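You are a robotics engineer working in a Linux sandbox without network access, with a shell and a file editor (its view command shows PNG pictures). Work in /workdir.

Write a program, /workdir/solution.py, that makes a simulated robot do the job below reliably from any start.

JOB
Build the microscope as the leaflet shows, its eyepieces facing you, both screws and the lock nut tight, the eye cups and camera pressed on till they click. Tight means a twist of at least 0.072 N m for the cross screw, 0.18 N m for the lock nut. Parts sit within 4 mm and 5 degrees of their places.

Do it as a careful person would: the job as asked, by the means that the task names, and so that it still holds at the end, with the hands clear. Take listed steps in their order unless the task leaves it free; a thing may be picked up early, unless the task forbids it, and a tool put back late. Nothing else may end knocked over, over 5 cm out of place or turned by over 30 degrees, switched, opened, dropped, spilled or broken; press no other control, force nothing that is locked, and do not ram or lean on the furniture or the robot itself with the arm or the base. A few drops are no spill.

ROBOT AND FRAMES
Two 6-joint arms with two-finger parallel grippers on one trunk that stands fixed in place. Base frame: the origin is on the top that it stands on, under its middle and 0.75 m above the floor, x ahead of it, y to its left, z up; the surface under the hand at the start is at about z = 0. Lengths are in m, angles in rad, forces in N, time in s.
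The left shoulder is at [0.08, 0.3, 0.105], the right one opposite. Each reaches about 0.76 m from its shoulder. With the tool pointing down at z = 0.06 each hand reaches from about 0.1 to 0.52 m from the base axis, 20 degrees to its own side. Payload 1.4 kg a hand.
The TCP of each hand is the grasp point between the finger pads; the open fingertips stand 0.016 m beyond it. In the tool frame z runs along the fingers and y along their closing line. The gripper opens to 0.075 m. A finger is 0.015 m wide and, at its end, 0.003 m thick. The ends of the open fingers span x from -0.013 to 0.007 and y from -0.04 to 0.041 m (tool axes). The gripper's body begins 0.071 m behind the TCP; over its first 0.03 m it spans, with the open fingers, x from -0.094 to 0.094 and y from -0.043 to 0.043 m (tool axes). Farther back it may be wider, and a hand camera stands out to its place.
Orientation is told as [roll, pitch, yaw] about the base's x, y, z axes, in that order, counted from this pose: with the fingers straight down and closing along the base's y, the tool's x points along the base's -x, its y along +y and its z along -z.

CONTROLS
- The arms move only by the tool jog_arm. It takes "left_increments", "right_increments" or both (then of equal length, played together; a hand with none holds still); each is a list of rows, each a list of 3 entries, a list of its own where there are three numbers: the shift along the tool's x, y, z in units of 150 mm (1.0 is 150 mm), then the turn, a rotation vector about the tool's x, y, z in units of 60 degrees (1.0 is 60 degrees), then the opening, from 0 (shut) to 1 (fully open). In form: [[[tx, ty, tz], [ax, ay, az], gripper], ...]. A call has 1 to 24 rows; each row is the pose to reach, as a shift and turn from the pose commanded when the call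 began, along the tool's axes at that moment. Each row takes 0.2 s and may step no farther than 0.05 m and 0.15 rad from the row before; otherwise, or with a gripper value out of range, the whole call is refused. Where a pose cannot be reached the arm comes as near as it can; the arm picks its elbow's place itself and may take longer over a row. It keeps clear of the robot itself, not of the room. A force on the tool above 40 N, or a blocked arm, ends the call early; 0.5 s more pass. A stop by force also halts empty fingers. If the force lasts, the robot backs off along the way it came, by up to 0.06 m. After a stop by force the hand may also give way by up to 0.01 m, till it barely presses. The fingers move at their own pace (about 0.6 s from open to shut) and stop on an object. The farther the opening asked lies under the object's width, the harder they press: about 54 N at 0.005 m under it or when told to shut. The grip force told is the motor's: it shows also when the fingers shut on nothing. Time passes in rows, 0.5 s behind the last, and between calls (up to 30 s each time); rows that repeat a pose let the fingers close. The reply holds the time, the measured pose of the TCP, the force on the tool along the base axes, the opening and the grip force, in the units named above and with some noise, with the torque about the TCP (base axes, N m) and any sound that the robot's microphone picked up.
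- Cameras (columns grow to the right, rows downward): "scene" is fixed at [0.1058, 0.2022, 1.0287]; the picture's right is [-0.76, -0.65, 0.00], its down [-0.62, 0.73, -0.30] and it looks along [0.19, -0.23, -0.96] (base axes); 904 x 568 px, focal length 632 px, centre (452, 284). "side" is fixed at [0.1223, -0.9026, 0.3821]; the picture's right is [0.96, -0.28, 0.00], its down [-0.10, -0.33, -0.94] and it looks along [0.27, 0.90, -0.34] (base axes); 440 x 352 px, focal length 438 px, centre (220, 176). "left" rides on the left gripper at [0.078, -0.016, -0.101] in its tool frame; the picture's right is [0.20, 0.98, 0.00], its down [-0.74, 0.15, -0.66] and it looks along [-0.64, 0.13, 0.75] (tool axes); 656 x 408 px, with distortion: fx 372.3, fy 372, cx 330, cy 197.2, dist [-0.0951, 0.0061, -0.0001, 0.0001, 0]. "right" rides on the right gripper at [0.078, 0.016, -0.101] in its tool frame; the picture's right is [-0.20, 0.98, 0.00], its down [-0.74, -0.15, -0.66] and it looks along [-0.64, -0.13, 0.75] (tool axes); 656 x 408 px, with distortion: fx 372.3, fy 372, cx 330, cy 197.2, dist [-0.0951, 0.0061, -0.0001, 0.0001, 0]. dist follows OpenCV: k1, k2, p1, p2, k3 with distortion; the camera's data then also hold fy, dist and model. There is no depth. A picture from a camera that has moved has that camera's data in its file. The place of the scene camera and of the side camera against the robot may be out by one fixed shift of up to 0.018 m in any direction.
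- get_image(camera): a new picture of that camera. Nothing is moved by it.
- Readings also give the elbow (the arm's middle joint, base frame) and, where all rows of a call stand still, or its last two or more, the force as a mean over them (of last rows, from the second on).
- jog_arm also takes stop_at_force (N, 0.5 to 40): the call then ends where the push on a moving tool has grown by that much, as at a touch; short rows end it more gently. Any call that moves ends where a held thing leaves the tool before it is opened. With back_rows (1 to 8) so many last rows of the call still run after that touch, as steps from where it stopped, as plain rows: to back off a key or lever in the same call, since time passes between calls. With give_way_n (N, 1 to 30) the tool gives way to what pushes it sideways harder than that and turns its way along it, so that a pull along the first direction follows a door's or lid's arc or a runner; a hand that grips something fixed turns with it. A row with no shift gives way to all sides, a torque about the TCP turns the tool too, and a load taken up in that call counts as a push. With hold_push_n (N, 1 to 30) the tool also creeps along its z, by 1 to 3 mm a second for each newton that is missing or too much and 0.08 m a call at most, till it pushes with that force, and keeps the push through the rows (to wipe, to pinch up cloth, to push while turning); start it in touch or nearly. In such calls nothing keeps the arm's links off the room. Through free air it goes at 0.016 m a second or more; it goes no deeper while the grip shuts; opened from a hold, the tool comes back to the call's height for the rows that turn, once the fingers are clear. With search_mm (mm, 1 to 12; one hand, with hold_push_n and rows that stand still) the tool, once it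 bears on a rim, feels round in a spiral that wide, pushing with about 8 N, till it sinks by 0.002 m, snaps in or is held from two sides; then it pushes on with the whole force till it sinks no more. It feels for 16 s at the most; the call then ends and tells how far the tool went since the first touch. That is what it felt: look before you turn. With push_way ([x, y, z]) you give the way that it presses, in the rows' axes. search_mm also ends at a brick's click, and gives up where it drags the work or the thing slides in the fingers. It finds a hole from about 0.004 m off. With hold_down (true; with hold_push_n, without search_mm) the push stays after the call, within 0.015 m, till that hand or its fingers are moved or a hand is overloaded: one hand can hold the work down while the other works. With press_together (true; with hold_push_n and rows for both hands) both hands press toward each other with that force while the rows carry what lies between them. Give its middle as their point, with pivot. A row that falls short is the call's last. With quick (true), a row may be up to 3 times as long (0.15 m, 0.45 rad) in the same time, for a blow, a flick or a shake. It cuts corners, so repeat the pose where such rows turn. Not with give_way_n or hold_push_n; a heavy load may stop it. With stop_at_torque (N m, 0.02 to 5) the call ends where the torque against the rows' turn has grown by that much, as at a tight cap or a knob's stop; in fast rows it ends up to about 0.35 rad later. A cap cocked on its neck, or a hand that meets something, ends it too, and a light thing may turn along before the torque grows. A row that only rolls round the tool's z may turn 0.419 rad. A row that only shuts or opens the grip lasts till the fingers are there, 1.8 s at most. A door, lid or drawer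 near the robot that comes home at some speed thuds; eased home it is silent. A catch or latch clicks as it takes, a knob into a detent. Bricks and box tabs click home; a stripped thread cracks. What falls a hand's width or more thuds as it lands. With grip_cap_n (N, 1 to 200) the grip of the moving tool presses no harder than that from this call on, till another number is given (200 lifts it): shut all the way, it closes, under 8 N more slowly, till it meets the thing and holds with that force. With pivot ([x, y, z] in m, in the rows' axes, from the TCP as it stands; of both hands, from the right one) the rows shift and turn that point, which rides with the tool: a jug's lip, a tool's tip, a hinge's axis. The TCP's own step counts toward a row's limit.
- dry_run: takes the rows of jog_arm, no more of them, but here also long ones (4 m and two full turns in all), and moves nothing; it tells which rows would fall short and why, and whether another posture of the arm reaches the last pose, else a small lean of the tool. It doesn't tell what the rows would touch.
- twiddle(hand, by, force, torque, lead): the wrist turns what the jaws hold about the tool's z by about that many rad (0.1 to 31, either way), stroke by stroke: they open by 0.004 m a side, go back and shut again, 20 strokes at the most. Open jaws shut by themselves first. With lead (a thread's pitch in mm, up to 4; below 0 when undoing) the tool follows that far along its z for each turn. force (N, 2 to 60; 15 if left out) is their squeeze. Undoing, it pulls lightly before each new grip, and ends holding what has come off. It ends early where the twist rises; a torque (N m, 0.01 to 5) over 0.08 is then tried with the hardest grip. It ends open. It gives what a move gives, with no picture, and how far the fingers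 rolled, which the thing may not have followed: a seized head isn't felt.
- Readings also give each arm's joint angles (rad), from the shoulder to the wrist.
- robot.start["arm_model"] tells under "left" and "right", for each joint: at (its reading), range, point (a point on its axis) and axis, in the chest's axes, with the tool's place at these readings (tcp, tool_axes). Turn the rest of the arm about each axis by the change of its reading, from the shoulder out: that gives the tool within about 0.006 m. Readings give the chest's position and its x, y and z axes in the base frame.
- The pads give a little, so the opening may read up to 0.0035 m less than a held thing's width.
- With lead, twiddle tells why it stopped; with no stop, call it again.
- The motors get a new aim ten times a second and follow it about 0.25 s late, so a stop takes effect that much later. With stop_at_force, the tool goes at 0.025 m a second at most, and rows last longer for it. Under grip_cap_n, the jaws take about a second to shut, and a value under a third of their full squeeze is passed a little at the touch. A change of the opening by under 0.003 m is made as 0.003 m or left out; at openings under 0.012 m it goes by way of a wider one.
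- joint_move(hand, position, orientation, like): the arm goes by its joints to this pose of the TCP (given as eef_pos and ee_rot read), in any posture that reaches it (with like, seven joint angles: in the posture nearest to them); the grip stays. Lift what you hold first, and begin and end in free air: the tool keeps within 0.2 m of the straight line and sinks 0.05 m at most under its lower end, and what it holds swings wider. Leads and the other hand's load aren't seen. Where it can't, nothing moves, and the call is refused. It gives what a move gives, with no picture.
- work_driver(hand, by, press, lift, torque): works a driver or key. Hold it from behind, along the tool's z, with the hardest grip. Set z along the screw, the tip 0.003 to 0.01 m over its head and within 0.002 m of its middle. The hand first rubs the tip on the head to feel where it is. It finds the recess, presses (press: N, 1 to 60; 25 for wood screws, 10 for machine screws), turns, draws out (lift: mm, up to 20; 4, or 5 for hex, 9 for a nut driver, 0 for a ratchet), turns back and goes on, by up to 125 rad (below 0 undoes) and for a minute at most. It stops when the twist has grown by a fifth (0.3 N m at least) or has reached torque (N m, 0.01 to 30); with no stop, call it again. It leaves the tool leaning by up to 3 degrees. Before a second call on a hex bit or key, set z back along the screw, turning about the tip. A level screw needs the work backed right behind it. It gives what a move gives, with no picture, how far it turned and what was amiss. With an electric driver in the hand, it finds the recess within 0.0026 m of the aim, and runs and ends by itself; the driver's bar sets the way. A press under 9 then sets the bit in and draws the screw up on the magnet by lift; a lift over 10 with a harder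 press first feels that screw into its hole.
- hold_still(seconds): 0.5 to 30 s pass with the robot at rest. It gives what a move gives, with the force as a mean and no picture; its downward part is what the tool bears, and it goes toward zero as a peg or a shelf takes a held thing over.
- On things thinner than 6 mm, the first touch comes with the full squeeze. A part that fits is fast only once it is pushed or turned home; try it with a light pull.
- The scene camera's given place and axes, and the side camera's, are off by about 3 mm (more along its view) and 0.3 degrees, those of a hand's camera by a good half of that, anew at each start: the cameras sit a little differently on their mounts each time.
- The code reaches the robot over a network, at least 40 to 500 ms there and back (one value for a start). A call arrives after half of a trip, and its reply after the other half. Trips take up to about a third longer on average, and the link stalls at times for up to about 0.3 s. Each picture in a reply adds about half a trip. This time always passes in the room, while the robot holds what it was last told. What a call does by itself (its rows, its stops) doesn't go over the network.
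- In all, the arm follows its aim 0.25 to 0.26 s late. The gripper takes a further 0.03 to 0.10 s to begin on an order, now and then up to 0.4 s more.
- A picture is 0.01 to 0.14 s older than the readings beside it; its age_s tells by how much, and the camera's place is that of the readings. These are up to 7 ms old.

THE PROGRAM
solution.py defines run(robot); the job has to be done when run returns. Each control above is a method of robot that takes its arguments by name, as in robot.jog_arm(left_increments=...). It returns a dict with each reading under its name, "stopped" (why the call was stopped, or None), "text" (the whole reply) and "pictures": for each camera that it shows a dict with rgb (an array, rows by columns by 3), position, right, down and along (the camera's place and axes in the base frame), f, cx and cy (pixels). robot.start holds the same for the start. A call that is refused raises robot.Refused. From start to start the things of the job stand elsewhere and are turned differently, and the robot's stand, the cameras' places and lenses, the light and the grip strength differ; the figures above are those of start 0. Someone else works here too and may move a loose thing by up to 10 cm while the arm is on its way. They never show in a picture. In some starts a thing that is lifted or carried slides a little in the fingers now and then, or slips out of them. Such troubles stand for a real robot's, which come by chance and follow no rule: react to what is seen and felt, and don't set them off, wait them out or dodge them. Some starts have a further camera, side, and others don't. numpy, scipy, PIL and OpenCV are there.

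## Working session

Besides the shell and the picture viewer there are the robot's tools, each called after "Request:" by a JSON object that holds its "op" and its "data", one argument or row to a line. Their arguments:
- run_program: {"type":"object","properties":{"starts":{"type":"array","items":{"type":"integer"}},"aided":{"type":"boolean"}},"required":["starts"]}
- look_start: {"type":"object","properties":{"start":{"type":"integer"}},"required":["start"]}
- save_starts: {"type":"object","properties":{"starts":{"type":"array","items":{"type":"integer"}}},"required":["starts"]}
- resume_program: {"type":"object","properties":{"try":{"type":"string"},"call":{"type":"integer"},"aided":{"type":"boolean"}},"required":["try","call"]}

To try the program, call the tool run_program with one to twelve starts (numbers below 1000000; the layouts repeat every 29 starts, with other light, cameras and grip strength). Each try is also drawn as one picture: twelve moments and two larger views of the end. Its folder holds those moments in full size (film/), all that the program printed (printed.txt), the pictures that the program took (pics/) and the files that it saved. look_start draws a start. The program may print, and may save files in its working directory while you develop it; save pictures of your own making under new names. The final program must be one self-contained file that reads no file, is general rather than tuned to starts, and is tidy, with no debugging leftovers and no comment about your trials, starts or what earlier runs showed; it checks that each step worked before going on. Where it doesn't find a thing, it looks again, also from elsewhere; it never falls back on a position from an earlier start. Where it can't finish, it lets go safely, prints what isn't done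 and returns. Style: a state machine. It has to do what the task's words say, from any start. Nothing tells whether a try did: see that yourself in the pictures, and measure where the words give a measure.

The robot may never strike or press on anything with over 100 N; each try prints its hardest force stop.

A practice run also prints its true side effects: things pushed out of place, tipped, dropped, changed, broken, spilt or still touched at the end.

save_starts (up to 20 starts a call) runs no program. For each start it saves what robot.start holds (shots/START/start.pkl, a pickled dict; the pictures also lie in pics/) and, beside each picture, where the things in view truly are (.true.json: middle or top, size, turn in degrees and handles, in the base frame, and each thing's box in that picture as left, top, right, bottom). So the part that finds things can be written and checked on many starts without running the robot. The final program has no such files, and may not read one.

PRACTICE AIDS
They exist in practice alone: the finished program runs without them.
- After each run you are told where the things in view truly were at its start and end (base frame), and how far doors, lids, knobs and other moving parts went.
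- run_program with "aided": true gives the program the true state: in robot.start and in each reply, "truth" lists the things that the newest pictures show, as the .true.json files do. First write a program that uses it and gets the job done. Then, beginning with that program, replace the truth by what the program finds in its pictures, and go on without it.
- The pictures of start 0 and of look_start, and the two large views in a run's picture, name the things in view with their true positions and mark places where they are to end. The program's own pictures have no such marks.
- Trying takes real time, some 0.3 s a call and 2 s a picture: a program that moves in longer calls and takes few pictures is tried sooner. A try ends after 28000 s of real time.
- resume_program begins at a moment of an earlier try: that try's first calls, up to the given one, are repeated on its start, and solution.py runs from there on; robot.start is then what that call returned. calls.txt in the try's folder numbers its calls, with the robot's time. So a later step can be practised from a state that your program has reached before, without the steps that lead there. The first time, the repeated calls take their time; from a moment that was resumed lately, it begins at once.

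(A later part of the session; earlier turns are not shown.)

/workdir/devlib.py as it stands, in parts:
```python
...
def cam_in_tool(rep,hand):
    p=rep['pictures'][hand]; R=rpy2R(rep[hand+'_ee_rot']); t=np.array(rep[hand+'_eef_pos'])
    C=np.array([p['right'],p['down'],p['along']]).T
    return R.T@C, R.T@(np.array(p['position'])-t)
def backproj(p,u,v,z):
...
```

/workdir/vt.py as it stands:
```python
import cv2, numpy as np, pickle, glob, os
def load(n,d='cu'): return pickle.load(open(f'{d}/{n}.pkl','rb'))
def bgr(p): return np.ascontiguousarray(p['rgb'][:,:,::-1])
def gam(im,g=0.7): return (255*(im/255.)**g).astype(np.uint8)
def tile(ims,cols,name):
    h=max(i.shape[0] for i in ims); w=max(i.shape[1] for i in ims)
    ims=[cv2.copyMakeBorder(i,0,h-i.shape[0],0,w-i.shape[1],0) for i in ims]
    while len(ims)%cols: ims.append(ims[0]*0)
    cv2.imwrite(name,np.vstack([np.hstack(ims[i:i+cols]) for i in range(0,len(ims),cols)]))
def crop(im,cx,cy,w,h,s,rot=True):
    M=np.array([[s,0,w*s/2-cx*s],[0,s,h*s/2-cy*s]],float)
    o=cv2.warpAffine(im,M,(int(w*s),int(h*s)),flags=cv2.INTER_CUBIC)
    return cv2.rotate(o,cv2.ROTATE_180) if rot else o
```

Request:
{"op": "run_program", "data": {
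  "starts": [5,21,25],
  "aided": true
}}

```text
start 5: the program ran to its end; ended at 257 s after 160 calls; force stops 0; side effects: none; picture: runs/008_start5/film.png
truly, at the start (base frame, m): microscope base middle [0.399, -0.387, 0.015], turned -99.0 degrees; stage disc middle [0.128, -0.097, 0.004], turned 169.0 degrees; stage clip middle [0.144, -0.347, 0.009], turned -34.0 degrees; stage clip middle [0.134, -0.258, 0.009], turned 33.0 degrees; upright column middle [0.485, -0.096, 0.089], turned -107.0 degrees; long spacer middle [0.598, 0.021, 0.035], turned -110.0 degrees; ring lamp middle [0.392, -0.19, 0.01], turned 180.0 degrees; short spacer middle [0.567, -0.116, 0.01], turned -110.0 degrees; focus arm middle [0.297, -0.099, 0.025], turned 178.0 degrees; zoom barrel middle [0.238, -0.331, 0.051], turned -64.0 degrees; binocular head middle [0.536, -0.677, 0.031], turned -113.0 degrees; eyepiece middle [0.25, -0.254, 0.022], turned -78.0 degrees; eyepiece middle [0.293, -0.549, 0.022], turned 89.0 degrees; camera tube middle [0.248, -0.604, 0.021], turned 75.0 degrees; cross screw middle [0.482, -0.579, 0.004], turned 90.0 degrees; cross screw middle [0.29, -0.509, 0.004], turned 4.0 degrees
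truly, at the end (base frame, m): microscope base middle [0.399, -0.387, 0.015], turned -99.0 degrees; stage disc middle [0.128, -0.097, 0.004], turned 169.0 degrees; stage clip middle [0.144, -0.347, 0.009], turned -34.0 degrees; stage clip middle [0.134, -0.258, 0.009], turned 33.0 degrees; upright column middle [0.485, -0.096, 0.089], turned -107.0 degrees; long spacer middle [0.598, 0.021, 0.035], turned -110.0 degrees; ring lamp middle [0.392, -0.19, 0.01], turned 180.0 degrees; short spacer middle [0.567, -0.116, 0.01], turned -110.0 degrees; focus arm middle [0.297, -0.099, 0.025], turned 178.0 degrees; zoom barrel middle [0.238, -0.331, 0.051], turned -64.0 degrees; binocular head middle [0.536, -0.677, 0.031], turned -113.0 degrees; eyepiece middle [0.25, -0.254, 0.022], turned -78.0 degrees; eyepiece middle [0.293, -0.549, 0.022], turned 89.0 degrees; camera tube middle [0.248, -0.604, 0.021], turned 75.0 degrees; cross screw middle [0.482, -0.579, 0.004], turned 90.0 degrees; cross screw middle [0.29, -0.509, 0.004], turned 4.0 degrees

start 21: the program ran to its end; ended at 231 s after 162 calls; force stops 0; side effects: none; picture: runs/008_start21/film.png
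truly, at the start (base frame, m): microscope base middle [0.362, -0.39, 0.015], turned -90.0 degrees; stage disc middle [0.213, -0.428, 0.004], turned 92.0 degrees; stage clip middle [0.144, -0.378, 0.009], turned -113.0 degrees; stage clip middle [0.17, -0.154, 0.009], turned 177.0 degrees; upright column middle [0.486, -0.199, 0.089], turned -95.0 degrees; long spacer middle [0.241, -0.179, 0.035], turned 60.0 degrees; ring lamp middle [0.342, -0.207, 0.01], turned -170.0 degrees; short spacer middle [0.483, 0.01, 0.01], turned -48.0 degrees; focus arm middle [0.364, -0.031, 0.025], turned 86.0 degrees; zoom barrel middle [0.486, -0.59, 0.051], turned 98.0 degrees; binocular head middle [0.372, -0.645, 0.031], turned 65.0 degrees; eyepiece middle [0.119, -0.53, 0.022], turned 81.0 degrees; eyepiece middle [0.347, -0.54, 0.022], turned -27.0 degrees; camera tube middle [0.29, -0.515, 0.021], turned -34.0 degrees; cross screw middle [0.157, -0.274, 0.004], turned 154.0 degrees; cross screw middle [0.087, -0.425, 0.004], turned 118.0 degrees
truly, at the end (base frame, m): microscope base middle [0.362, -0.39, 0.015], turned -90.0 degrees; stage disc middle [0.213, -0.428, 0.004], turned 92.0 degrees; stage clip middle [0.144, -0.378, 0.009], turned -113.0 degrees; stage clip middle [0.17, -0.154, 0.009], turned 177.0 degrees; upright column middle [0.486, -0.199, 0.089], turned -95.0 degrees; long spacer middle [0.241, -0.179, 0.035], turned 60.0 degrees; ring lamp middle [0.342, -0.207, 0.01], turned -170.0 degrees; short spacer middle [0.483, 0.01, 0.01], turned -48.0 degrees; focus arm middle [0.364, -0.031, 0.025], turned 86.0 degrees; zoom barrel middle [0.486, -0.59, 0.051], turned 98.0 degrees; binocular head middle [0.372, -0.645, 0.031], turned 65.0 degrees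; eyepiece middle [0.119, -0.53, 0.022], turned 81.0 degrees; eyepiece middle [0.347, -0.54, 0.022], turned -27.0 degrees; camera tube middle [0.29, -0.515, 0.021], turned -34.0 degrees; cross screw middle [0.157, -0.274, 0.004], turned 154.0 degrees; cross screw middle [0.087, -0.425, 0.004], turned 118.0 degrees

start 25: the program ran to its end; ended at 217 s after 159 calls; force stops 0; side effects: none; picture: runs/008_start25/film.png
truly, at the start (base frame, m): microscope base middle [0.356, -0.069, 0.015], turned -94.0 degrees; stage disc middle [0.116, 0.023, 0.004], turned -109.0 degrees; stage clip middle [0.187, 0.112, 0.009], turned 100.0 degrees; stage clip middle [0.331, -0.286, 0.009], turned 16.0 degrees; upright column middle [0.477, 0.075, 0.089], turned -90.0 degrees; long spacer middle [0.224, 0.191, 0.035], turned 131.0 degrees; ring lamp middle [0.392, 0.11, 0.01], turned 180.0 degrees; short spacer middle [0.546, 0.17, 0.01], turned 99.0 degrees; focus arm middle [0.575, 0.286, 0.025], turned 24.0 degrees; zoom barrel middle [0.463, -0.219, 0.051], turned 167.0 degrees; binocular head middle [0.495, -0.375, 0.031], turned -88.0 degrees; eyepiece middle [0.164, -0.157, 0.022], turned 129.0 degrees; eyepiece middle [0.276, -0.195, 0.022], turned -177.0 degrees; camera tube middle [0.291, -0.341, 0.021], turned 109.0 degrees; cross screw middle [0.321, 0.089, 0.004], turned 68.0 degrees; cross screw middle [0.149, 0.159, 0.004], turned 155.0 degrees
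truly, at the end (base frame, m): microscope base middle [0.356, -0.069, 0.015], turned -94.0 degrees; stage disc middle [0.116, 0.023, 0.004], turned -109.0 degrees; stage clip middle [0.187, 0.112, 0.009], turned 100.0 degrees; stage clip middle [0.331, -0.286, 0.009], turned 16.0 degrees; upright column middle [0.477, 0.075, 0.089], turned -90.0 degrees; long spacer middle [0.224, 0.191, 0.035], turned 131.0 degrees; ring lamp middle [0.392, 0.11, 0.01], turned 180.0 degrees; short spacer middle [0.546, 0.17, 0.01], turned 99.0 degrees; focus arm middle [0.575, 0.286, 0.025], turned 24.0 degrees; zoom barrel middle [0.463, -0.219, 0.051], turned 167.0 degrees; binocular head middle [0.495, -0.375, 0.031], turned -88.0 degrees; eyepiece middle [0.164, -0.157, 0.022], turned 129.0 degrees; eyepiece middle [0.276, -0.195, 0.022], turned -177.0 degrees; camera tube middle [0.291, -0.341, 0.021], turned 109.0 degrees; cross screw middle [0.321, 0.089, 0.004], turned 68.0 degrees; cross screw middle [0.149, 0.159, 0.004], turned 155.0 degrees
```

```bash
cd /workdir; ls -ld --time-style=full-iso runs/008*/solution.py runs/008*/film.png; cat > vis.py <<'E'
import numpy as np, cv2
from scipy.spatial.transform import Rotation as Rot
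MM=1e-3
def rotv(v): return cv2.Rodrigues(np.asarray(v,float))[0]
def vrot(R): return Rot.from_matrix(R).as_rotvec()
def pose(p=(0,0,0),R=None):
    T=np.eye(4); T[:3,3]=p
    if R is not None: T[:3,:3]=R
    return T
def shift(x,y,z): return pose((x,y,z))
def rx(a): return pose(R=rotv([a,0,0]))
def ry(a): return pose(R=rotv([0,a,0]))
def rz(a): return pose(R=rotv([0,0,a]))
def inv(T): return pose(-T[:3,:3].T@T[:3,3],T[:3,:3].T)
def apply(T,P): return np.asarray(P)@T[:3,:3].T+T[:3,3]
def nudge(x): return pose(x[:3],rotv(x[3:]))
def unit(v): return v/np.maximum(np.linalg.norm(v,axis=-1,keepdims=True),1e-12)

WOOD,WHITE,BLACK,GREY,STEEL,RED,BLUE,YELLOW,LENS,GREEN,PINE,UNKNOWN=range(12)
ALBEDO=np.array([(160,120,75),(195,195,180),(48,46,45),(85,87,88),(140,135,125),(160,40,30),(30,70,140),(210,175,50),(30,55,80),(50,100,50),(175,140,80),(120,120,120)],float)

class Solid:
    """A box or a tube along z, in millimetres."""
    def __init__(s,colour,z,box=None,d=None,bore=None,hole=None,at=(0,0),frame=None,bevel=0.0,corner=0.0,weight=1.0,n=None):
        s.colour,s.bevel,s.weight,s.n=colour,bevel*MM,weight,n
        s.T=(np.eye(4) if frame is None else frame)@shift(at[0]*MM,at[1]*MM,(z[0]+z[1])*MM/2)
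        s.Ti=inv(s.T); s.h=(z[1]-z[0])*MM/2
        s.round=box is None
        s.out=np.array((d,d) if s.round else box)*MM/2
        inner=bore and (bore,bore) or hole
        s.inn=None if inner is None else np.array(inner)*MM/2
        s.corner=s.out[0] if s.round else corner*MM
        s.radius=np.linalg.norm([*s.out,s.h])
    def span(s,o,d,half):
        """Entry and exit of rays through the endless prism with these half sizes, and the walls' normals there."""
        if s.round:
            a=np.maximum(d[:,0]**2+d[:,1]**2,1e-12); b=d[:,:2]@o[:2]
            q=b*b-a*(o[:2]@o[:2]-half[0]**2); r=np.sqrt(np.abs(q))
            return np.where(q>0,(-b-r)/a,np.inf),np.where(q>0,(-b+r)/a,-np.inf)
        t0=(-half-o[:2])/d[:,:2]; t1=(half-o[:2])/d[:,:2]
        lo,hi=np.minimum(t0,t1),np.maximum(t0,t1)
        lo,hi=np.maximum(lo[:,0],lo[:,1]),np.minimum(hi[:,0],hi[:,1])
        return np.where(lo<hi,lo,np.inf),np.where(lo<hi,hi,-np.inf)
    def hit(s,o,d):
        """Depth and face (0 end, 1.. walls, 5.. inner walls) at which rays from o meet the solid."""
        o=apply(s.Ti,o); d=d@s.T[:3,:3]+1e-12
        a,b=s.span(o,d,s.out)
        z0,z1=(-s.h-o[2])/d[:,2],(s.h-o[2])/d[:,2]
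        cap=np.minimum(z0,z1)
        t,far=np.maximum(a,cap),np.minimum(b,np.maximum(z0,z1))
        face=(a>cap).astype(int); half=s.out
        if s.inn is not None:
            c,e=s.span(o,d,s.inn)
            through=(t>c)&(t<e)
            t=np.where(through,e,t); face=np.where(through,5,face); half=np.where(through[:,None],s.inn,s.out)
        t=np.where((t<far)&(t>0),t,np.inf)
        if not s.round:
            p=np.abs(o[:2]+d[:,:2]*np.minimum(t,9)[:,None])/half
            face=face+((face>0)&(p[:,1]>p[:,0]))
            if s.corner>2*MM:
                p=np.maximum(p*half-s.out+s.corner,0)
                t=np.where(np.hypot(p[:,0],p[:,1])>s.corner+(face>0)*s.corner,np.inf,t)
        return t,face
    def ring(s,half,corner,step):
        """Points and outward normals round a rounded rectangle."""
        P,N=[],[]
        core=half-corner
        for k in range(4):
            n=np.array([(1,0),(0,1),(-1,0),(0,-1)][k],float); t=np.array([-n[1],n[0]])
            length=abs(core@t); m=s.count(('side',k%2,half is s.out),2*length/step if length>1e-6 else 0)
            P+=[n*abs(half@n)+t*length*((2*i+1)/m-1) for i in range(m)]; N+=[n]*m
            m=s.count(('arc',half is s.out),max(corner*1.57/step,3 if s.round else 0) if corner>1.5*MM or s.round else 0)
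            for i in range(m):
                a=(k+(i+0.5)/m)*np.pi/2; u=np.array([np.cos(a),np.sin(a)])
                P.append(core*np.sign(n+t)+u*corner); N.append(u)
        return np.array(P),np.array(N)
    def count(s,key,value):
        if s.n is None: s.n={}
        return s.n.setdefault(key,int(round(value)))
    def edges(s,step):
        """Rows of point, two face normals and bevel along the solid's sharp edges."""
        rows=[]
        for half,corner,sign in ((s.out,s.corner,1),(s.inn,s.inn[0] if s.round and s.inn is not None else 0,-1)):
            if half is None: continue
            P,N=s.ring(half,corner,step)
            for up in (1,-1):
                z=np.ones((len(P),1))
                rows.append(np.hstack([P,z*up*s.h,sign*N,0*z,0*N,up*z,z*s.bevel*(sign>0)]))
            if not s.round and sign>0:
                m=s.count('z',max(2*s.h/step,1))
                for sx in (1,-1):
                    for sy in (1,-1):
                        rows.append([[sx*half[0],sy*half[1],s.h*((2*i+1)/m-1),sx,0,0,0,sy,0,max(corner,s.bevel)] for i in range(m)])
        rows=np.vstack(rows); R=s.T[:3,:3]
        return np.hstack([apply(s.T,rows[:,:3]),rows[:,3:6]@R.T,rows[:,6:9]@R.T,rows[:,9:]])
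    def limbs(s,eye,step):
        """Points and tangents of the two lines along which a tube's wall turns away from the eye."""
        o=apply(s.Ti,eye); r=s.out[0]; dist=max(np.hypot(o[0],o[1]),r*1.001)
        m=s.count('z',2*(s.h-s.bevel)/step)
        a=np.repeat(np.arctan2(o[1],o[0])+np.array([1,-1])*np.arccos(r/dist),m)
        z=np.tile((s.h-s.bevel)*((2*np.arange(m)+1)/max(m,1)-1),2)
        return apply(s.T,np.c_[r*np.cos(a),r*np.sin(a),z]),np.tile(s.T[:3,2],(2*m,1))

class Shape:
    def __init__(s,solids,step=1.5):
        s.solids,s.step=solids,step*MM
        rows=[x.edges(s.step) for x in solids]
        s.owner=np.repeat(np.arange(len(solids)),[len(r) for r in rows])
        s.rows=np.vstack(rows)
        lo,hi=s.rows[:,:3].min(0),s.rows[:,:3].max(0)
        s.centre=(lo+hi)/2; s.radius=np.linalg.norm(s.rows[:,:3]-s.centre,axis=1).max(); s.lo,s.hi=lo,hi
    def outline(s,eye):
        """Edge points, tangents, owning solids and weights as seen from eye (body frame)."""
        P,n1,n2,b=s.rows[:,:3],s.rows[:,3:6],s.rows[:,6:9],s.rows[:,9:]
        v=unit(eye-P); t=np.cross(n1,n2)
        f1,f2=(n1*v).sum(1)>0,(n2*v).sum(1)>0
        m=unit(np.cross(t,v)); m*=np.sign((m*(n1+n2)).sum(1))[:,None]
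        crease=f1&f2
        m[crease]=unit(n1+n2)[crease]
        P=P+b*(m-n1-n2)
        w=(f1|f2)*np.where(crease,np.where(b[:,0]>2.5*MM,0,0.4),1.0)
        P,t,owner,w=[P],[t],[s.owner],[w]
        for i,x in enumerate(s.solids):
            if x.round:
                p,u=x.limbs(eye,s.step)
                P.append(p); t.append(u); owner.append(np.full(len(p),i)); w.append(np.ones(len(p)))
        owner=np.concatenate(owner)
        return np.vstack(P),np.vstack(t),owner,np.concatenate(w)*np.array([x.weight for x in s.solids])[owner]

def cast(bodies,rays):
    """Nearest hit of camera rays on (shape, pose in the camera) pairs: depth, body, solid, face and colour."""
    n=len(rays); depth=np.full(n,np.inf); what=np.tile([-1,-1,0,WOOD],(n,1))
    size=np.linalg.norm(rays,axis=1)
    for k,(shape,T) in enumerate(bodies):
        c=apply(T,shape.centre)
        near=np.flatnonzero(c@c-(rays@c/size)**2<(shape.radius+MM)**2)
        if not len(near): continue
        o,d=inv(T)[:3,3],rays[near]@T[:3,:3]
        for i,x in enumerate(shape.solids):
            t,face=x.hit(o,d)
            front=t<depth[near]-1e-5
            j=near[front]; depth[j]=t[front]; what[j]=k,i,0,x.colour; what[j,2]=face[front]
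    return depth,what

class Picture:
    def __init__(s,data):
        s.rgb=np.asarray(data['rgb']); s.h,s.w=s.rgb.shape[:2]
        s.f=np.array([data['f'],data.get('fy',data['f'])]); s.c=np.array([data['cx'],data['cy']])-0.5
        s.k=np.array(data['dist'][:2]) if data.get('dist') is not None else np.zeros(2)
        u,_,v=np.linalg.svd(np.array([data['right'],data['down'],data['along']]).T)
        s.T=pose(data['position'],u@v)
        s.img=cv2.GaussianBlur(s.rgb.astype(np.float32),(0,0),0.7)
        s.free=np.zeros((s.h,s.w),np.uint8); s.free[2:-2,2:-2]=1
    def project(s,P):
        x=P[...,:2]/np.maximum(P[...,2:],1e-3); r=np.minimum((x*x).sum(-1,keepdims=True),2.5)
        return x*(1+s.k[0]*r+s.k[1]*r*r)*s.f+s.c
    def rays(s,uv):
        x=xd=(np.asarray(uv,float)-s.c)/s.f
        for _ in range(5 if s.k.any() else 0):
            r=(x*x).sum(-1,keepdims=True); x=xd/(1+s.k[0]*r+s.k[1]*r*r)
        return np.concatenate([x,np.ones_like(x[...,:1])],-1)
    def sample(s,img,uv,how=cv2.INTER_LINEAR):
        uv=np.asarray(uv,np.float32)
        if uv.ndim==2: return s.sample(img,uv[None],how)[0] if len(uv) else img[0,:0]
        return cv2.remap(img,uv[...,0],uv[...,1],how)
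    def open(s,uv): return s.sample(s.free,uv,cv2.INTER_NEAREST)>0

class Edges:
    """The visible edge samples of one body in one picture."""
    def __init__(s,pic,bodies,k,pitch=3.0,gap=1.0):
        shape,T=bodies[k]
        P,t,owner,w=shape.outline(inv(T)[:3,3])
        Pc=apply(T,P); uv=pic.project(Pc)
        along=pic.project(Pc+1e-4*t@T[:3,:3].T)-uv
        span=np.linalg.norm(along,axis=1)*shape.step/1e-4
        w=w*np.minimum(span/pitch,1.0)
        j=np.flatnonzero((w>0)&(Pc[:,2]>0.02)&pic.open(uv))
        n=unit(along[j])[:,::-1]*[1,-1]
        depth,what=cast(bodies,pic.rays(np.vstack([uv[j]-gap*n,uv[j]+gap*n])))
        depth,what=depth.reshape(2,-1),what.reshape(2,-1,4)
        z=Pc[j,2]; slack=2.5*MM+shape.solids[0].bevel+5*gap*z/pic.f[0]
        own=(what[...,0]==k)&(what[...,1]==owner[j])&(np.abs(depth-z)<slack)
        same=(what[0,:,0]==what[1,:,0])&(what[0,:,2]==what[1,:,2])&(what[0,:,3]==what[1,:,3])&(np.abs(np.minimum(depth[0],9)-np.minimum(depth[1],9))<slack)
        ok=own.any(0)&(depth.min(0)>z-slack)&~same
        s.index=j[ok]; s.P,s.uv,s.n,s.w=P[s.index],uv[s.index],n[ok],w[s.index]
        s.colours=what[:,ok,3]; s.outer=(what[:,ok,0]!=k).any(0)
        step=ALBEDO[s.colours[1]]-ALBEDO[s.colours[0]]
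        s.signed=(np.linalg.norm(step,axis=1)>40)&(s.colours!=STEEL).all(0)&(s.colours!=UNKNOWN).all(0)
        s.step=unit(step)
        s.w=s.w*np.where(s.colours[0]==s.colours[1],0.4,1.0)
    def strength(s,grad,level,rows=slice(None)):
        """Edge strength from colour gradients (samples, places, 3) across the samples."""
        size=np.sqrt((grad*grad).sum(-1))
        agree=(grad*s.step[rows,None]).sum(-1)/(size+1e-3)
        return size*np.where(s.signed[rows,None],np.clip(0.6+0.8*agree,0.15,1.0),1.0)/(level+40)
    def match(s,pic,uv,reach):
        """Offsets (px) along the normals to the likeliest picture edges, and their weights."""
        half=int(2*(2*reach+2)); u=np.arange(-half,half+1)*0.5
        line=uv[:,None]+u[None,:,None]*s.n[:,None]; t=s.n[:,None,::-1]*[1,-1]
        prof=(pic.sample(pic.img,line-t)+pic.sample(pic.img,line)+pic.sample(pic.img,line+t))/3
        e=s.strength(prof[:,2:]-prof[:,:-2],prof[:,1:-1].mean(-1))
        peak=(e[:,1:-1]>=e[:,:-2])&(e[:,1:-1]>e[:,2:])&pic.open(line[:,2:-2])
        good=e[:,1:-1]/(e[:,1:-1]+0.12)
        k=np.argmax(peak*good*np.exp(-0.5*(u[2:-2]/reach)**2),1); i=np.arange(len(k))
        a,b,c=e[i,k],e[i,k+1],e[i,k+2]
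        r=u[k+2]+0.5*np.clip((a-c)/(2*(a-2*b+c)-1e-9),-1,1)
        return r,peak[i,k]*b*b/(b*b+0.06**2)
    def search(s,pic,reach,most=250):
        """The picture shift (px) under which the samples lie best on edges, and the score there."""
        rows=np.unique(np.searchsorted(np.cumsum(s.w),(np.arange(most)+0.5)/most*s.w.sum()).clip(0,len(s.w)-1))
        stride=max(1.0,reach/14)
        img=cv2.GaussianBlur(pic.img,(0,0),stride*0.6)
        gx,gy=(cv2.Sobel(img,-1,*d,scale=0.125*(1+stride/3))*pic.free[...,None] for d in ((1,0),(0,1)))
        u=np.arange(-reach,reach+1e-6,stride); grid=np.stack(np.meshgrid(u,u),-1).reshape(-1,2)
        at=s.uv[rows,None]+grid; n=s.n[rows,None]
        gx,gy,level=pic.sample(gx,at),pic.sample(gy,at),pic.sample(img.mean(-1),at)
        e=s.strength(gx*n[...,:1]+gy*n[...,1:],level,rows)
        side=np.linalg.norm(gx*n[...,1:]-gy*n[...,:1],axis=-1)/(level+40)
        e=np.maximum(e-side,0)
        score=(e/(e+0.08)).mean(0)
        k=np.argmax(score*(1-0.15*(grid**2).sum(1)/reach**2))
        return grid[k],score[k]

def twist_jacobian(pic,T,P,n):
    """d(pixel along n)/d(shift and turn of the body, in its own axes)."""
    Pc=apply(T,P); uv=pic.project(Pc)
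    g=np.stack([((pic.project(Pc+d)-uv)*n).sum(1) for d in np.eye(3)*1e-5],1)/1e-5@T[:3,:3]
    return np.hstack([g,np.cross(P,g)])
E
cat > fitdev.py <<'E'
from vis import *
import pickle
def track(pic,shape,T,reach=40,prior=(0.02,0.1),others=(),verbose=False):
    """free 6-dof fit with weak prior (dev)"""
    E=Edges(pic,[(shape,T),*others],0)
    if len(E.P)<10: return None
    if reach>5:
        d,sc=E.search(pic,reach)
        m=E.uv.mean(0); a,b=unit(pic.rays(m)),unit(pic.rays(m+d))
        T=pose(R=rotv(np.cross(a,b)))@T
    T0=T.copy(); x=np.zeros(6); W=np.diag(1/np.repeat(prior,3)**2)
    for r in (6,4,3,2,1.5,1.2,1.0):
        E=Edges(pic,[(shape,T),*others],0)
        if len(E.P)<10: return None
        res,w=E.match(pic,E.uv,r); J=twist_jacobian(pic,T,E.P,E.n); dx=np.zeros(6)
        for _ in range(3):
            ww=w*E.w/(1+((res-J@dx)/(0.5*r))**2)**2*0.1/(0.3*r)**2
            H=(J.T*ww)@J
            dx=np.linalg.solve(H+W,(J.T*ww)@res-W@x)
        x+=dx; T=T@nudge(dx)
    q=((np.abs(res-J@dx)<1)*w*E.w).sum()/E.w.sum()
    return T,H,q
def draw(pic,bodies,s=2,ks=None,g=0.8,box=None):
    im=(255*(pic.rgb[:,:,::-1]/255.)**g).astype(np.uint8)
    im=cv2.resize(im,None,fx=s,fy=s,interpolation=cv2.INTER_CUBIC)
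    for k in (range(len(bodies)) if ks is None else ks):
        E=Edges(pic,bodies,k)
        for u,v in (E.uv+0.5)*s-0.5: cv2.circle(im,(int(round(u)),int(round(v))),1 if s>2.5 else 0,(0,0,255) if k%2==0 else (0,255,0),-1)
    if box is not None: im=im[max(0,int(box[1]*s)):int(box[3]*s),max(0,int(box[0]*s)):int(box[2]*s)]
    return im
FM={'right':[[(231,154),(256,325),(360,345),(372,372),(440,368),(456,355),(424,116),(450,126),(600,262),(618,292),(575,372),(560,408),(90,408),(70,378),(100,305),(215,160)]],
    'left':[[(231,117),(192,378),(330,375),(345,345),(405,343),(428,153),(443,160),(560,305),(596,380),(560,408),(85,408),(32,298),(48,262),(215,122)]]}
def mask_open(pic,hand):
    m=np.zeros_like(pic.free); cv2.fillPoly(m,[np.array(p) for p in FM[hand]],1)
    pic.free[cv2.dilate(m,np.ones((13,13),np.uint8))>0]=0
    return pic
def fitdims(build,dims,free,views,iters=4,prior=None):
    """views: list of [pic, T]; fits the free dims and the poses"""
    for it in range(iters):
        sh=build(dims); ns=[x.n for x in sh.solids]
        var=[]
        for f in free:
            d=dict(dims); d[f]+=0.02; var.append(build(d,ns))
        A=np.eye(len(free))*0.05; b=np.zeros(len(free)); qs=[]
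        for v in views:
            pic=v[0]; out=track(pic,sh,v[1],reach=0,prior=(0.01,0.05))
            if out is None: continue
            T,H,q=out; v[1]=T; qs.append(q)
            E=Edges(pic,[(sh,T)],0); r=max(1.0,3-it*0.7)
            res,w=E.match(pic,E.uv,r); J=twist_jacobian(pic,T,E.P,E.n); eye=inv(T)[:3,3]
            D=np.stack([(J[:,:3]*(x.outline(eye)[0][E.index]-E.P)).sum(1)/0.02 for x in var],1)
            D=np.clip(D,-8,8)
            ww=w*E.w/(1+(res/(0.7*r))**2)**2*0.3
            Hi=np.linalg.inv((J.T*ww)@J+np.diag(1/np.repeat(prior or (0.01,0.05),3)**2)); B=(D.T*ww)@J
            A+=(D.T*ww)@D-B@Hi@B.T; b+=(D.T*ww)@res-B@Hi@((J.T*ww)@res)
        dx=np.linalg.solve(A,b)
        for f,d in zip(free,dx): dims[f]+=float(np.clip(d,-2,2))
    sd=np.sqrt(np.diag(np.linalg.inv(A)))
    print('q',np.round(np.mean(qs),2),' '.join(f'{f}={dims[f]:.2f}({s:.2f})' for f,s in zip(free,sd)))
    return dims
def builder(fn,step=1.5):
    def build(d,ns=None):
        class D: pass
        o=D(); o.__dict__.update(d); sol=fn(o)
        if ns is not None:
            for x,n in zip(sol,ns): x.n=dict(n or {})
        return Shape(sol,step)
    return build
E
cat > f1.py <<'E'
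from fitdev import *
from vt import *
def base(d): return [Solid(WHITE,(d.z0,d.h),box=(d.w,d.l),corner=d.c,bevel=d.b)]
B=builder(base,2.5); dims=dict(z0=0,h=18,w=158,l=198,c=10,b=1)
tr=pickle.load(open('runs/008_start21/truth.pkl','rb'))[0]
Tw=shift(*tr['centre'][:2],0)@rz(np.radians(tr['yaw']))
views=[]
for k in range(60):
    pic=mask_open(Picture(load(f'cal_{k}','runs/008_start21/d')),'right')
    o=track(pic,B(dims),inv(pic.T)@Tw,reach=45,prior=(0.01,0.05))
    if o and o[2]>0.5: views.append([pic,o[0]])
print(len(views))
fitdims(B,dims,['h','c','b','l'],views)
ims=[]
for pic,T in views[:40]:
    g=np.stack(np.meshgrid(np.arange(-85,85,.25),np.arange(105,-105,-.25)),-1)*MM
    uv=pic.project(apply(T,np.dstack([g,np.full(g.shape[:2],dims['h']*MM)])))
    im=pic.sample(pic.img,uv); im[~pic.open(uv)]=np.nan; ims.append(im/np.nanmedian(im)*170)
m=np.nan_to_num(np.nanmedian(ims,0)).clip(0,255).astype(np.uint8)[:,:,::-1].copy()
for x in range(-80,81,10): cv2.line(m,((x+85)*4,0),((x+85)*4,8),(0,0,255)); cv2.putText(m,str(x),((x+85)*4-8,20),0,.3,(0,0,255))
for y in range(-100,101,10): cv2.line(m,(0,(105-y)*4),(8,(105-y)*4),(0,0,255)); cv2.putText(m,str(y),(10,(105-y)*4+3),0,.3,(0,0,255))
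tile([m,draw(views[0][0],[(B(dims),views[0][1])],2)],2,'v/a.png')
pickle.dump((dims,[(k,v[1]) for k,v in enumerate(views)]),open('b0.pkl','wb'))
E
time python3 f1.py 2>&1 | grep -v Warn
```

```text
-rw-r--r-- 1 agent agent 1674345 1970-01-01 00:00:00.000000000 +0000 runs/008_start21/film.png
-rw-r--r-- 1 agent agent    1912 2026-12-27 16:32:41.460942854 +0000 runs/008_start21/solution.py
-rw-r--r-- 1 agent agent 1690957 1970-01-01 00:00:00.000000000 +0000 runs/008_start25/film.png
-rw-r--r-- 1 agent agent    1912 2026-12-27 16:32:40.895317560 +0000 runs/008_start25/solution.py
-rw-r--r-- 1 agent agent 1523359 1970-01-01 00:00:00.000000000 +0000 runs/008_start5/film.png
-rw-r--r-- 1 agent agent    1912 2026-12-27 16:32:41.119956650 +0000 runs/008_start5/solution.py
60
q 0.84 h=14.02(0.36) c=10.09(0.35) b=-0.34(0.60) l=197.87(0.28)
real	0m12.697s
user	0m11.096s
sys	0m1.979s
```

View /workdir/v/a.png

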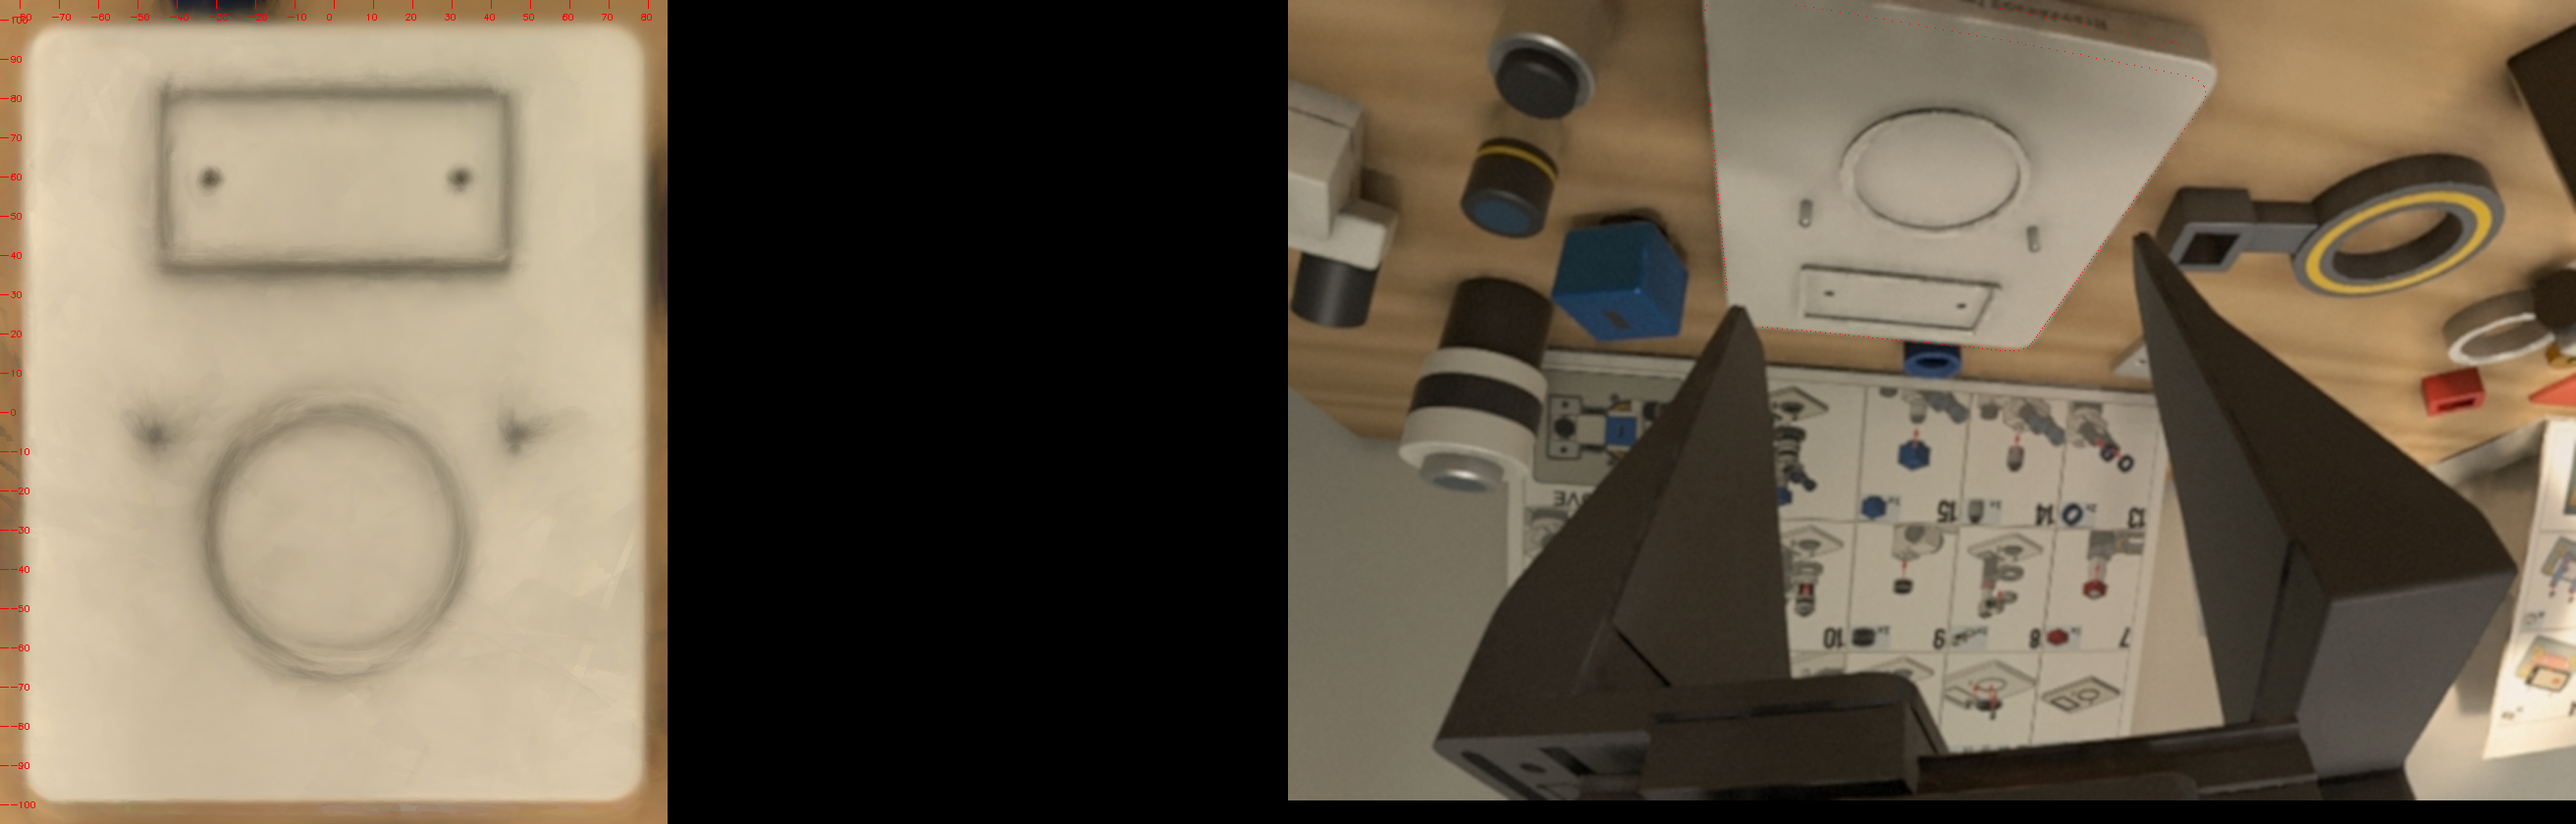

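```bash
cd /workdir; python3 - <<'E'
s=open('vis.py').read()
s=s.replace("""        step=ALBEDO[s.colours[1]]-ALBEDO[s.colours[0]]
        s.signed=(np.linalg.norm(step,axis=1)>40)&""","""        look=ALBEDO[s.colours]*np.where(what[:,ok,2:3]>0,WALL,1.0)
        step=look[1]-look[0]
        s.signed=(np.linalg.norm(step,axis=1)>45)&""")
s=s.replace("class Solid:","WALL=np.array([0.74,0.68,0.62])\n\nclass Solid:",1)
s=s.replace("s.w=s.w*np.where(s.colours[0]==s.colours[1],0.4,1.0)","s.w=s.w*np.where(s.signed|(s.colours[0]!=s.colours[1]),1.0,0.4)")
s=s.replace("np.where(crease,np.where(b[:,0]>2.5*MM,0,0.4),1.0)","np.where(crease,np.where(b[:,0]>2.5*MM,0,0.7),1.0)")
open('vis.py','w').write(s)
E
cat > f1.py <<'E'
from fitdev import *
from vt import *
def base(d): return [Solid(WHITE,(18-d.h,18),box=(d.w,d.l),corner=d.c,bevel=d.b),
   Solid(WHITE,(18,18+d.rh),d=d.ro,bore=d.ri,at=(0,d.ry),weight=.5),
   Solid(WHITE,(18,18+d.fh),box=(d.fw+2*d.ft,d.fl+2*d.ft),hole=(d.fw,d.fl),at=(0,d.fy),weight=.5)]+[
   Solid(BLACK,(17,18.05),d=d.hd,at=(s*d.hx,d.hy),weight=3) for s in (1,-1)]+[
   Solid(GREY,(18,18+d.ph),d=d.pd,at=(s*d.px,d.py),bevel=1) for s in (1,-1)]
B=builder(base,2); dims=dict(h=17,w=158,l=198,c=10,b=0.5,rh=2.5,ro=68,ri=61,ry=-31,fh=2.5,fw=85,fl=41,ft=3,fy=59,hd=4.5,hx=32,hy=59,pd=4,ph=11,px=46,py=-6)
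allv={}
for st in (21,5,25):
  tr=pickle.load(open(f'runs/008_start{st}/truth.pkl','rb'))[0]
  Tw=shift(*tr['centre'][:2],0)@rz(np.radians(tr['yaw']))
  views=[]
  for k in range(60):
    pic=mask_open(Picture(load(f'cal_{k}',f'runs/008_start{st}/d')),'right')
    o=track(pic,B(dims),inv(pic.T)@Tw,reach=45,prior=(0.01,0.05))
    if o: 
        o=track(pic,B(dims),o[0],reach=8,prior=(0.01,0.05))
        views.append([pic,o[0],k,o[2]])
  print(np.round(sorted(v[3] for v in views),2)[::5])
  qm=np.median([v[3] for v in views])
  views=[v for v in views if v[3]>qm*0.8]
  fitdims(B,dims,[k for k in dims if k not in('w',)],views)
  allv[st]=[(v[2],)+track(v[0],B(dims),v[1],reach=0) for v in views]
tile([draw(v[0],[(B(dims),v[1])],2,box=(130,0,560,260)) for v in views[:4]],2,'v/a.png')
pickle.dump((dims,allv),open('b0.pkl','wb'))
E
time python3 f1.py 2>&1 | grep -v Warn
```

```text
[0.32 0.57 0.61 0.64 0.66 0.67 0.68 0.7  0.72 0.74 0.75 0.78]
q 0.81 h=14.63(0.11) l=197.40(0.15) c=10.54(0.21) b=0.89(0.17) rh=2.70(0.09) ro=68.51(0.13) ri=59.36(0.16) ry=-29.67(0.09) fh=2.88(0.08) fw=83.22(0.24) fl=39.75(0.18) ft=3.33(0.14) fy=59.10(0.10) hd=3.52(0.07) hx=31.54(0.05) hy=59.31(0.09) pd=4.73(0.08) ph=10.98(0.02) px=45.35(0.07) py=-6.03(0.09)
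[0.29 0.76 0.78 0.81 0.82 0.83 0.84 0.84 0.85 0.86 0.87 0.88]
q 0.84 h=14.66(0.12) l=197.42(0.15) c=10.67(0.21) b=1.18(0.18) rh=2.73(0.10) ro=68.54(0.13) ri=59.34(0.16) ry=-29.70(0.09) fh=2.99(0.08) fw=83.07(0.24) fl=39.59(0.19) ft=3.46(0.15) fy=59.01(0.11) hd=3.42(0.07) hx=31.55(0.05) hy=59.22(0.09) pd=4.82(0.08) ph=10.43(0.14) px=45.31(0.06) py=-6.03(0.09)
[0.81 0.86 0.87 0.88 0.88 0.89 0.89 0.9  0.91 0.91 0.91 0.92]
q 0.89 h=15.18(0.10) l=197.26(0.15) c=10.52(0.20) b=1.18(0.16) rh=2.47(0.08) ro=68.41(0.13) ri=59.49(0.15) ry=-29.56(0.09) fh=2.78(0.08) fw=83.25(0.22) fl=39.62(0.18) ft=3.26(0.14) fy=59.14(0.10) hd=3.59(0.07) hx=31.54(0.05) hy=59.33(0.08) pd=4.92(0.08) ph=10.43(0.13) px=45.36(0.06) py=-5.82(0.09)
real	1m19.309s
user	1m18.862s
sys	0m0.802s
```

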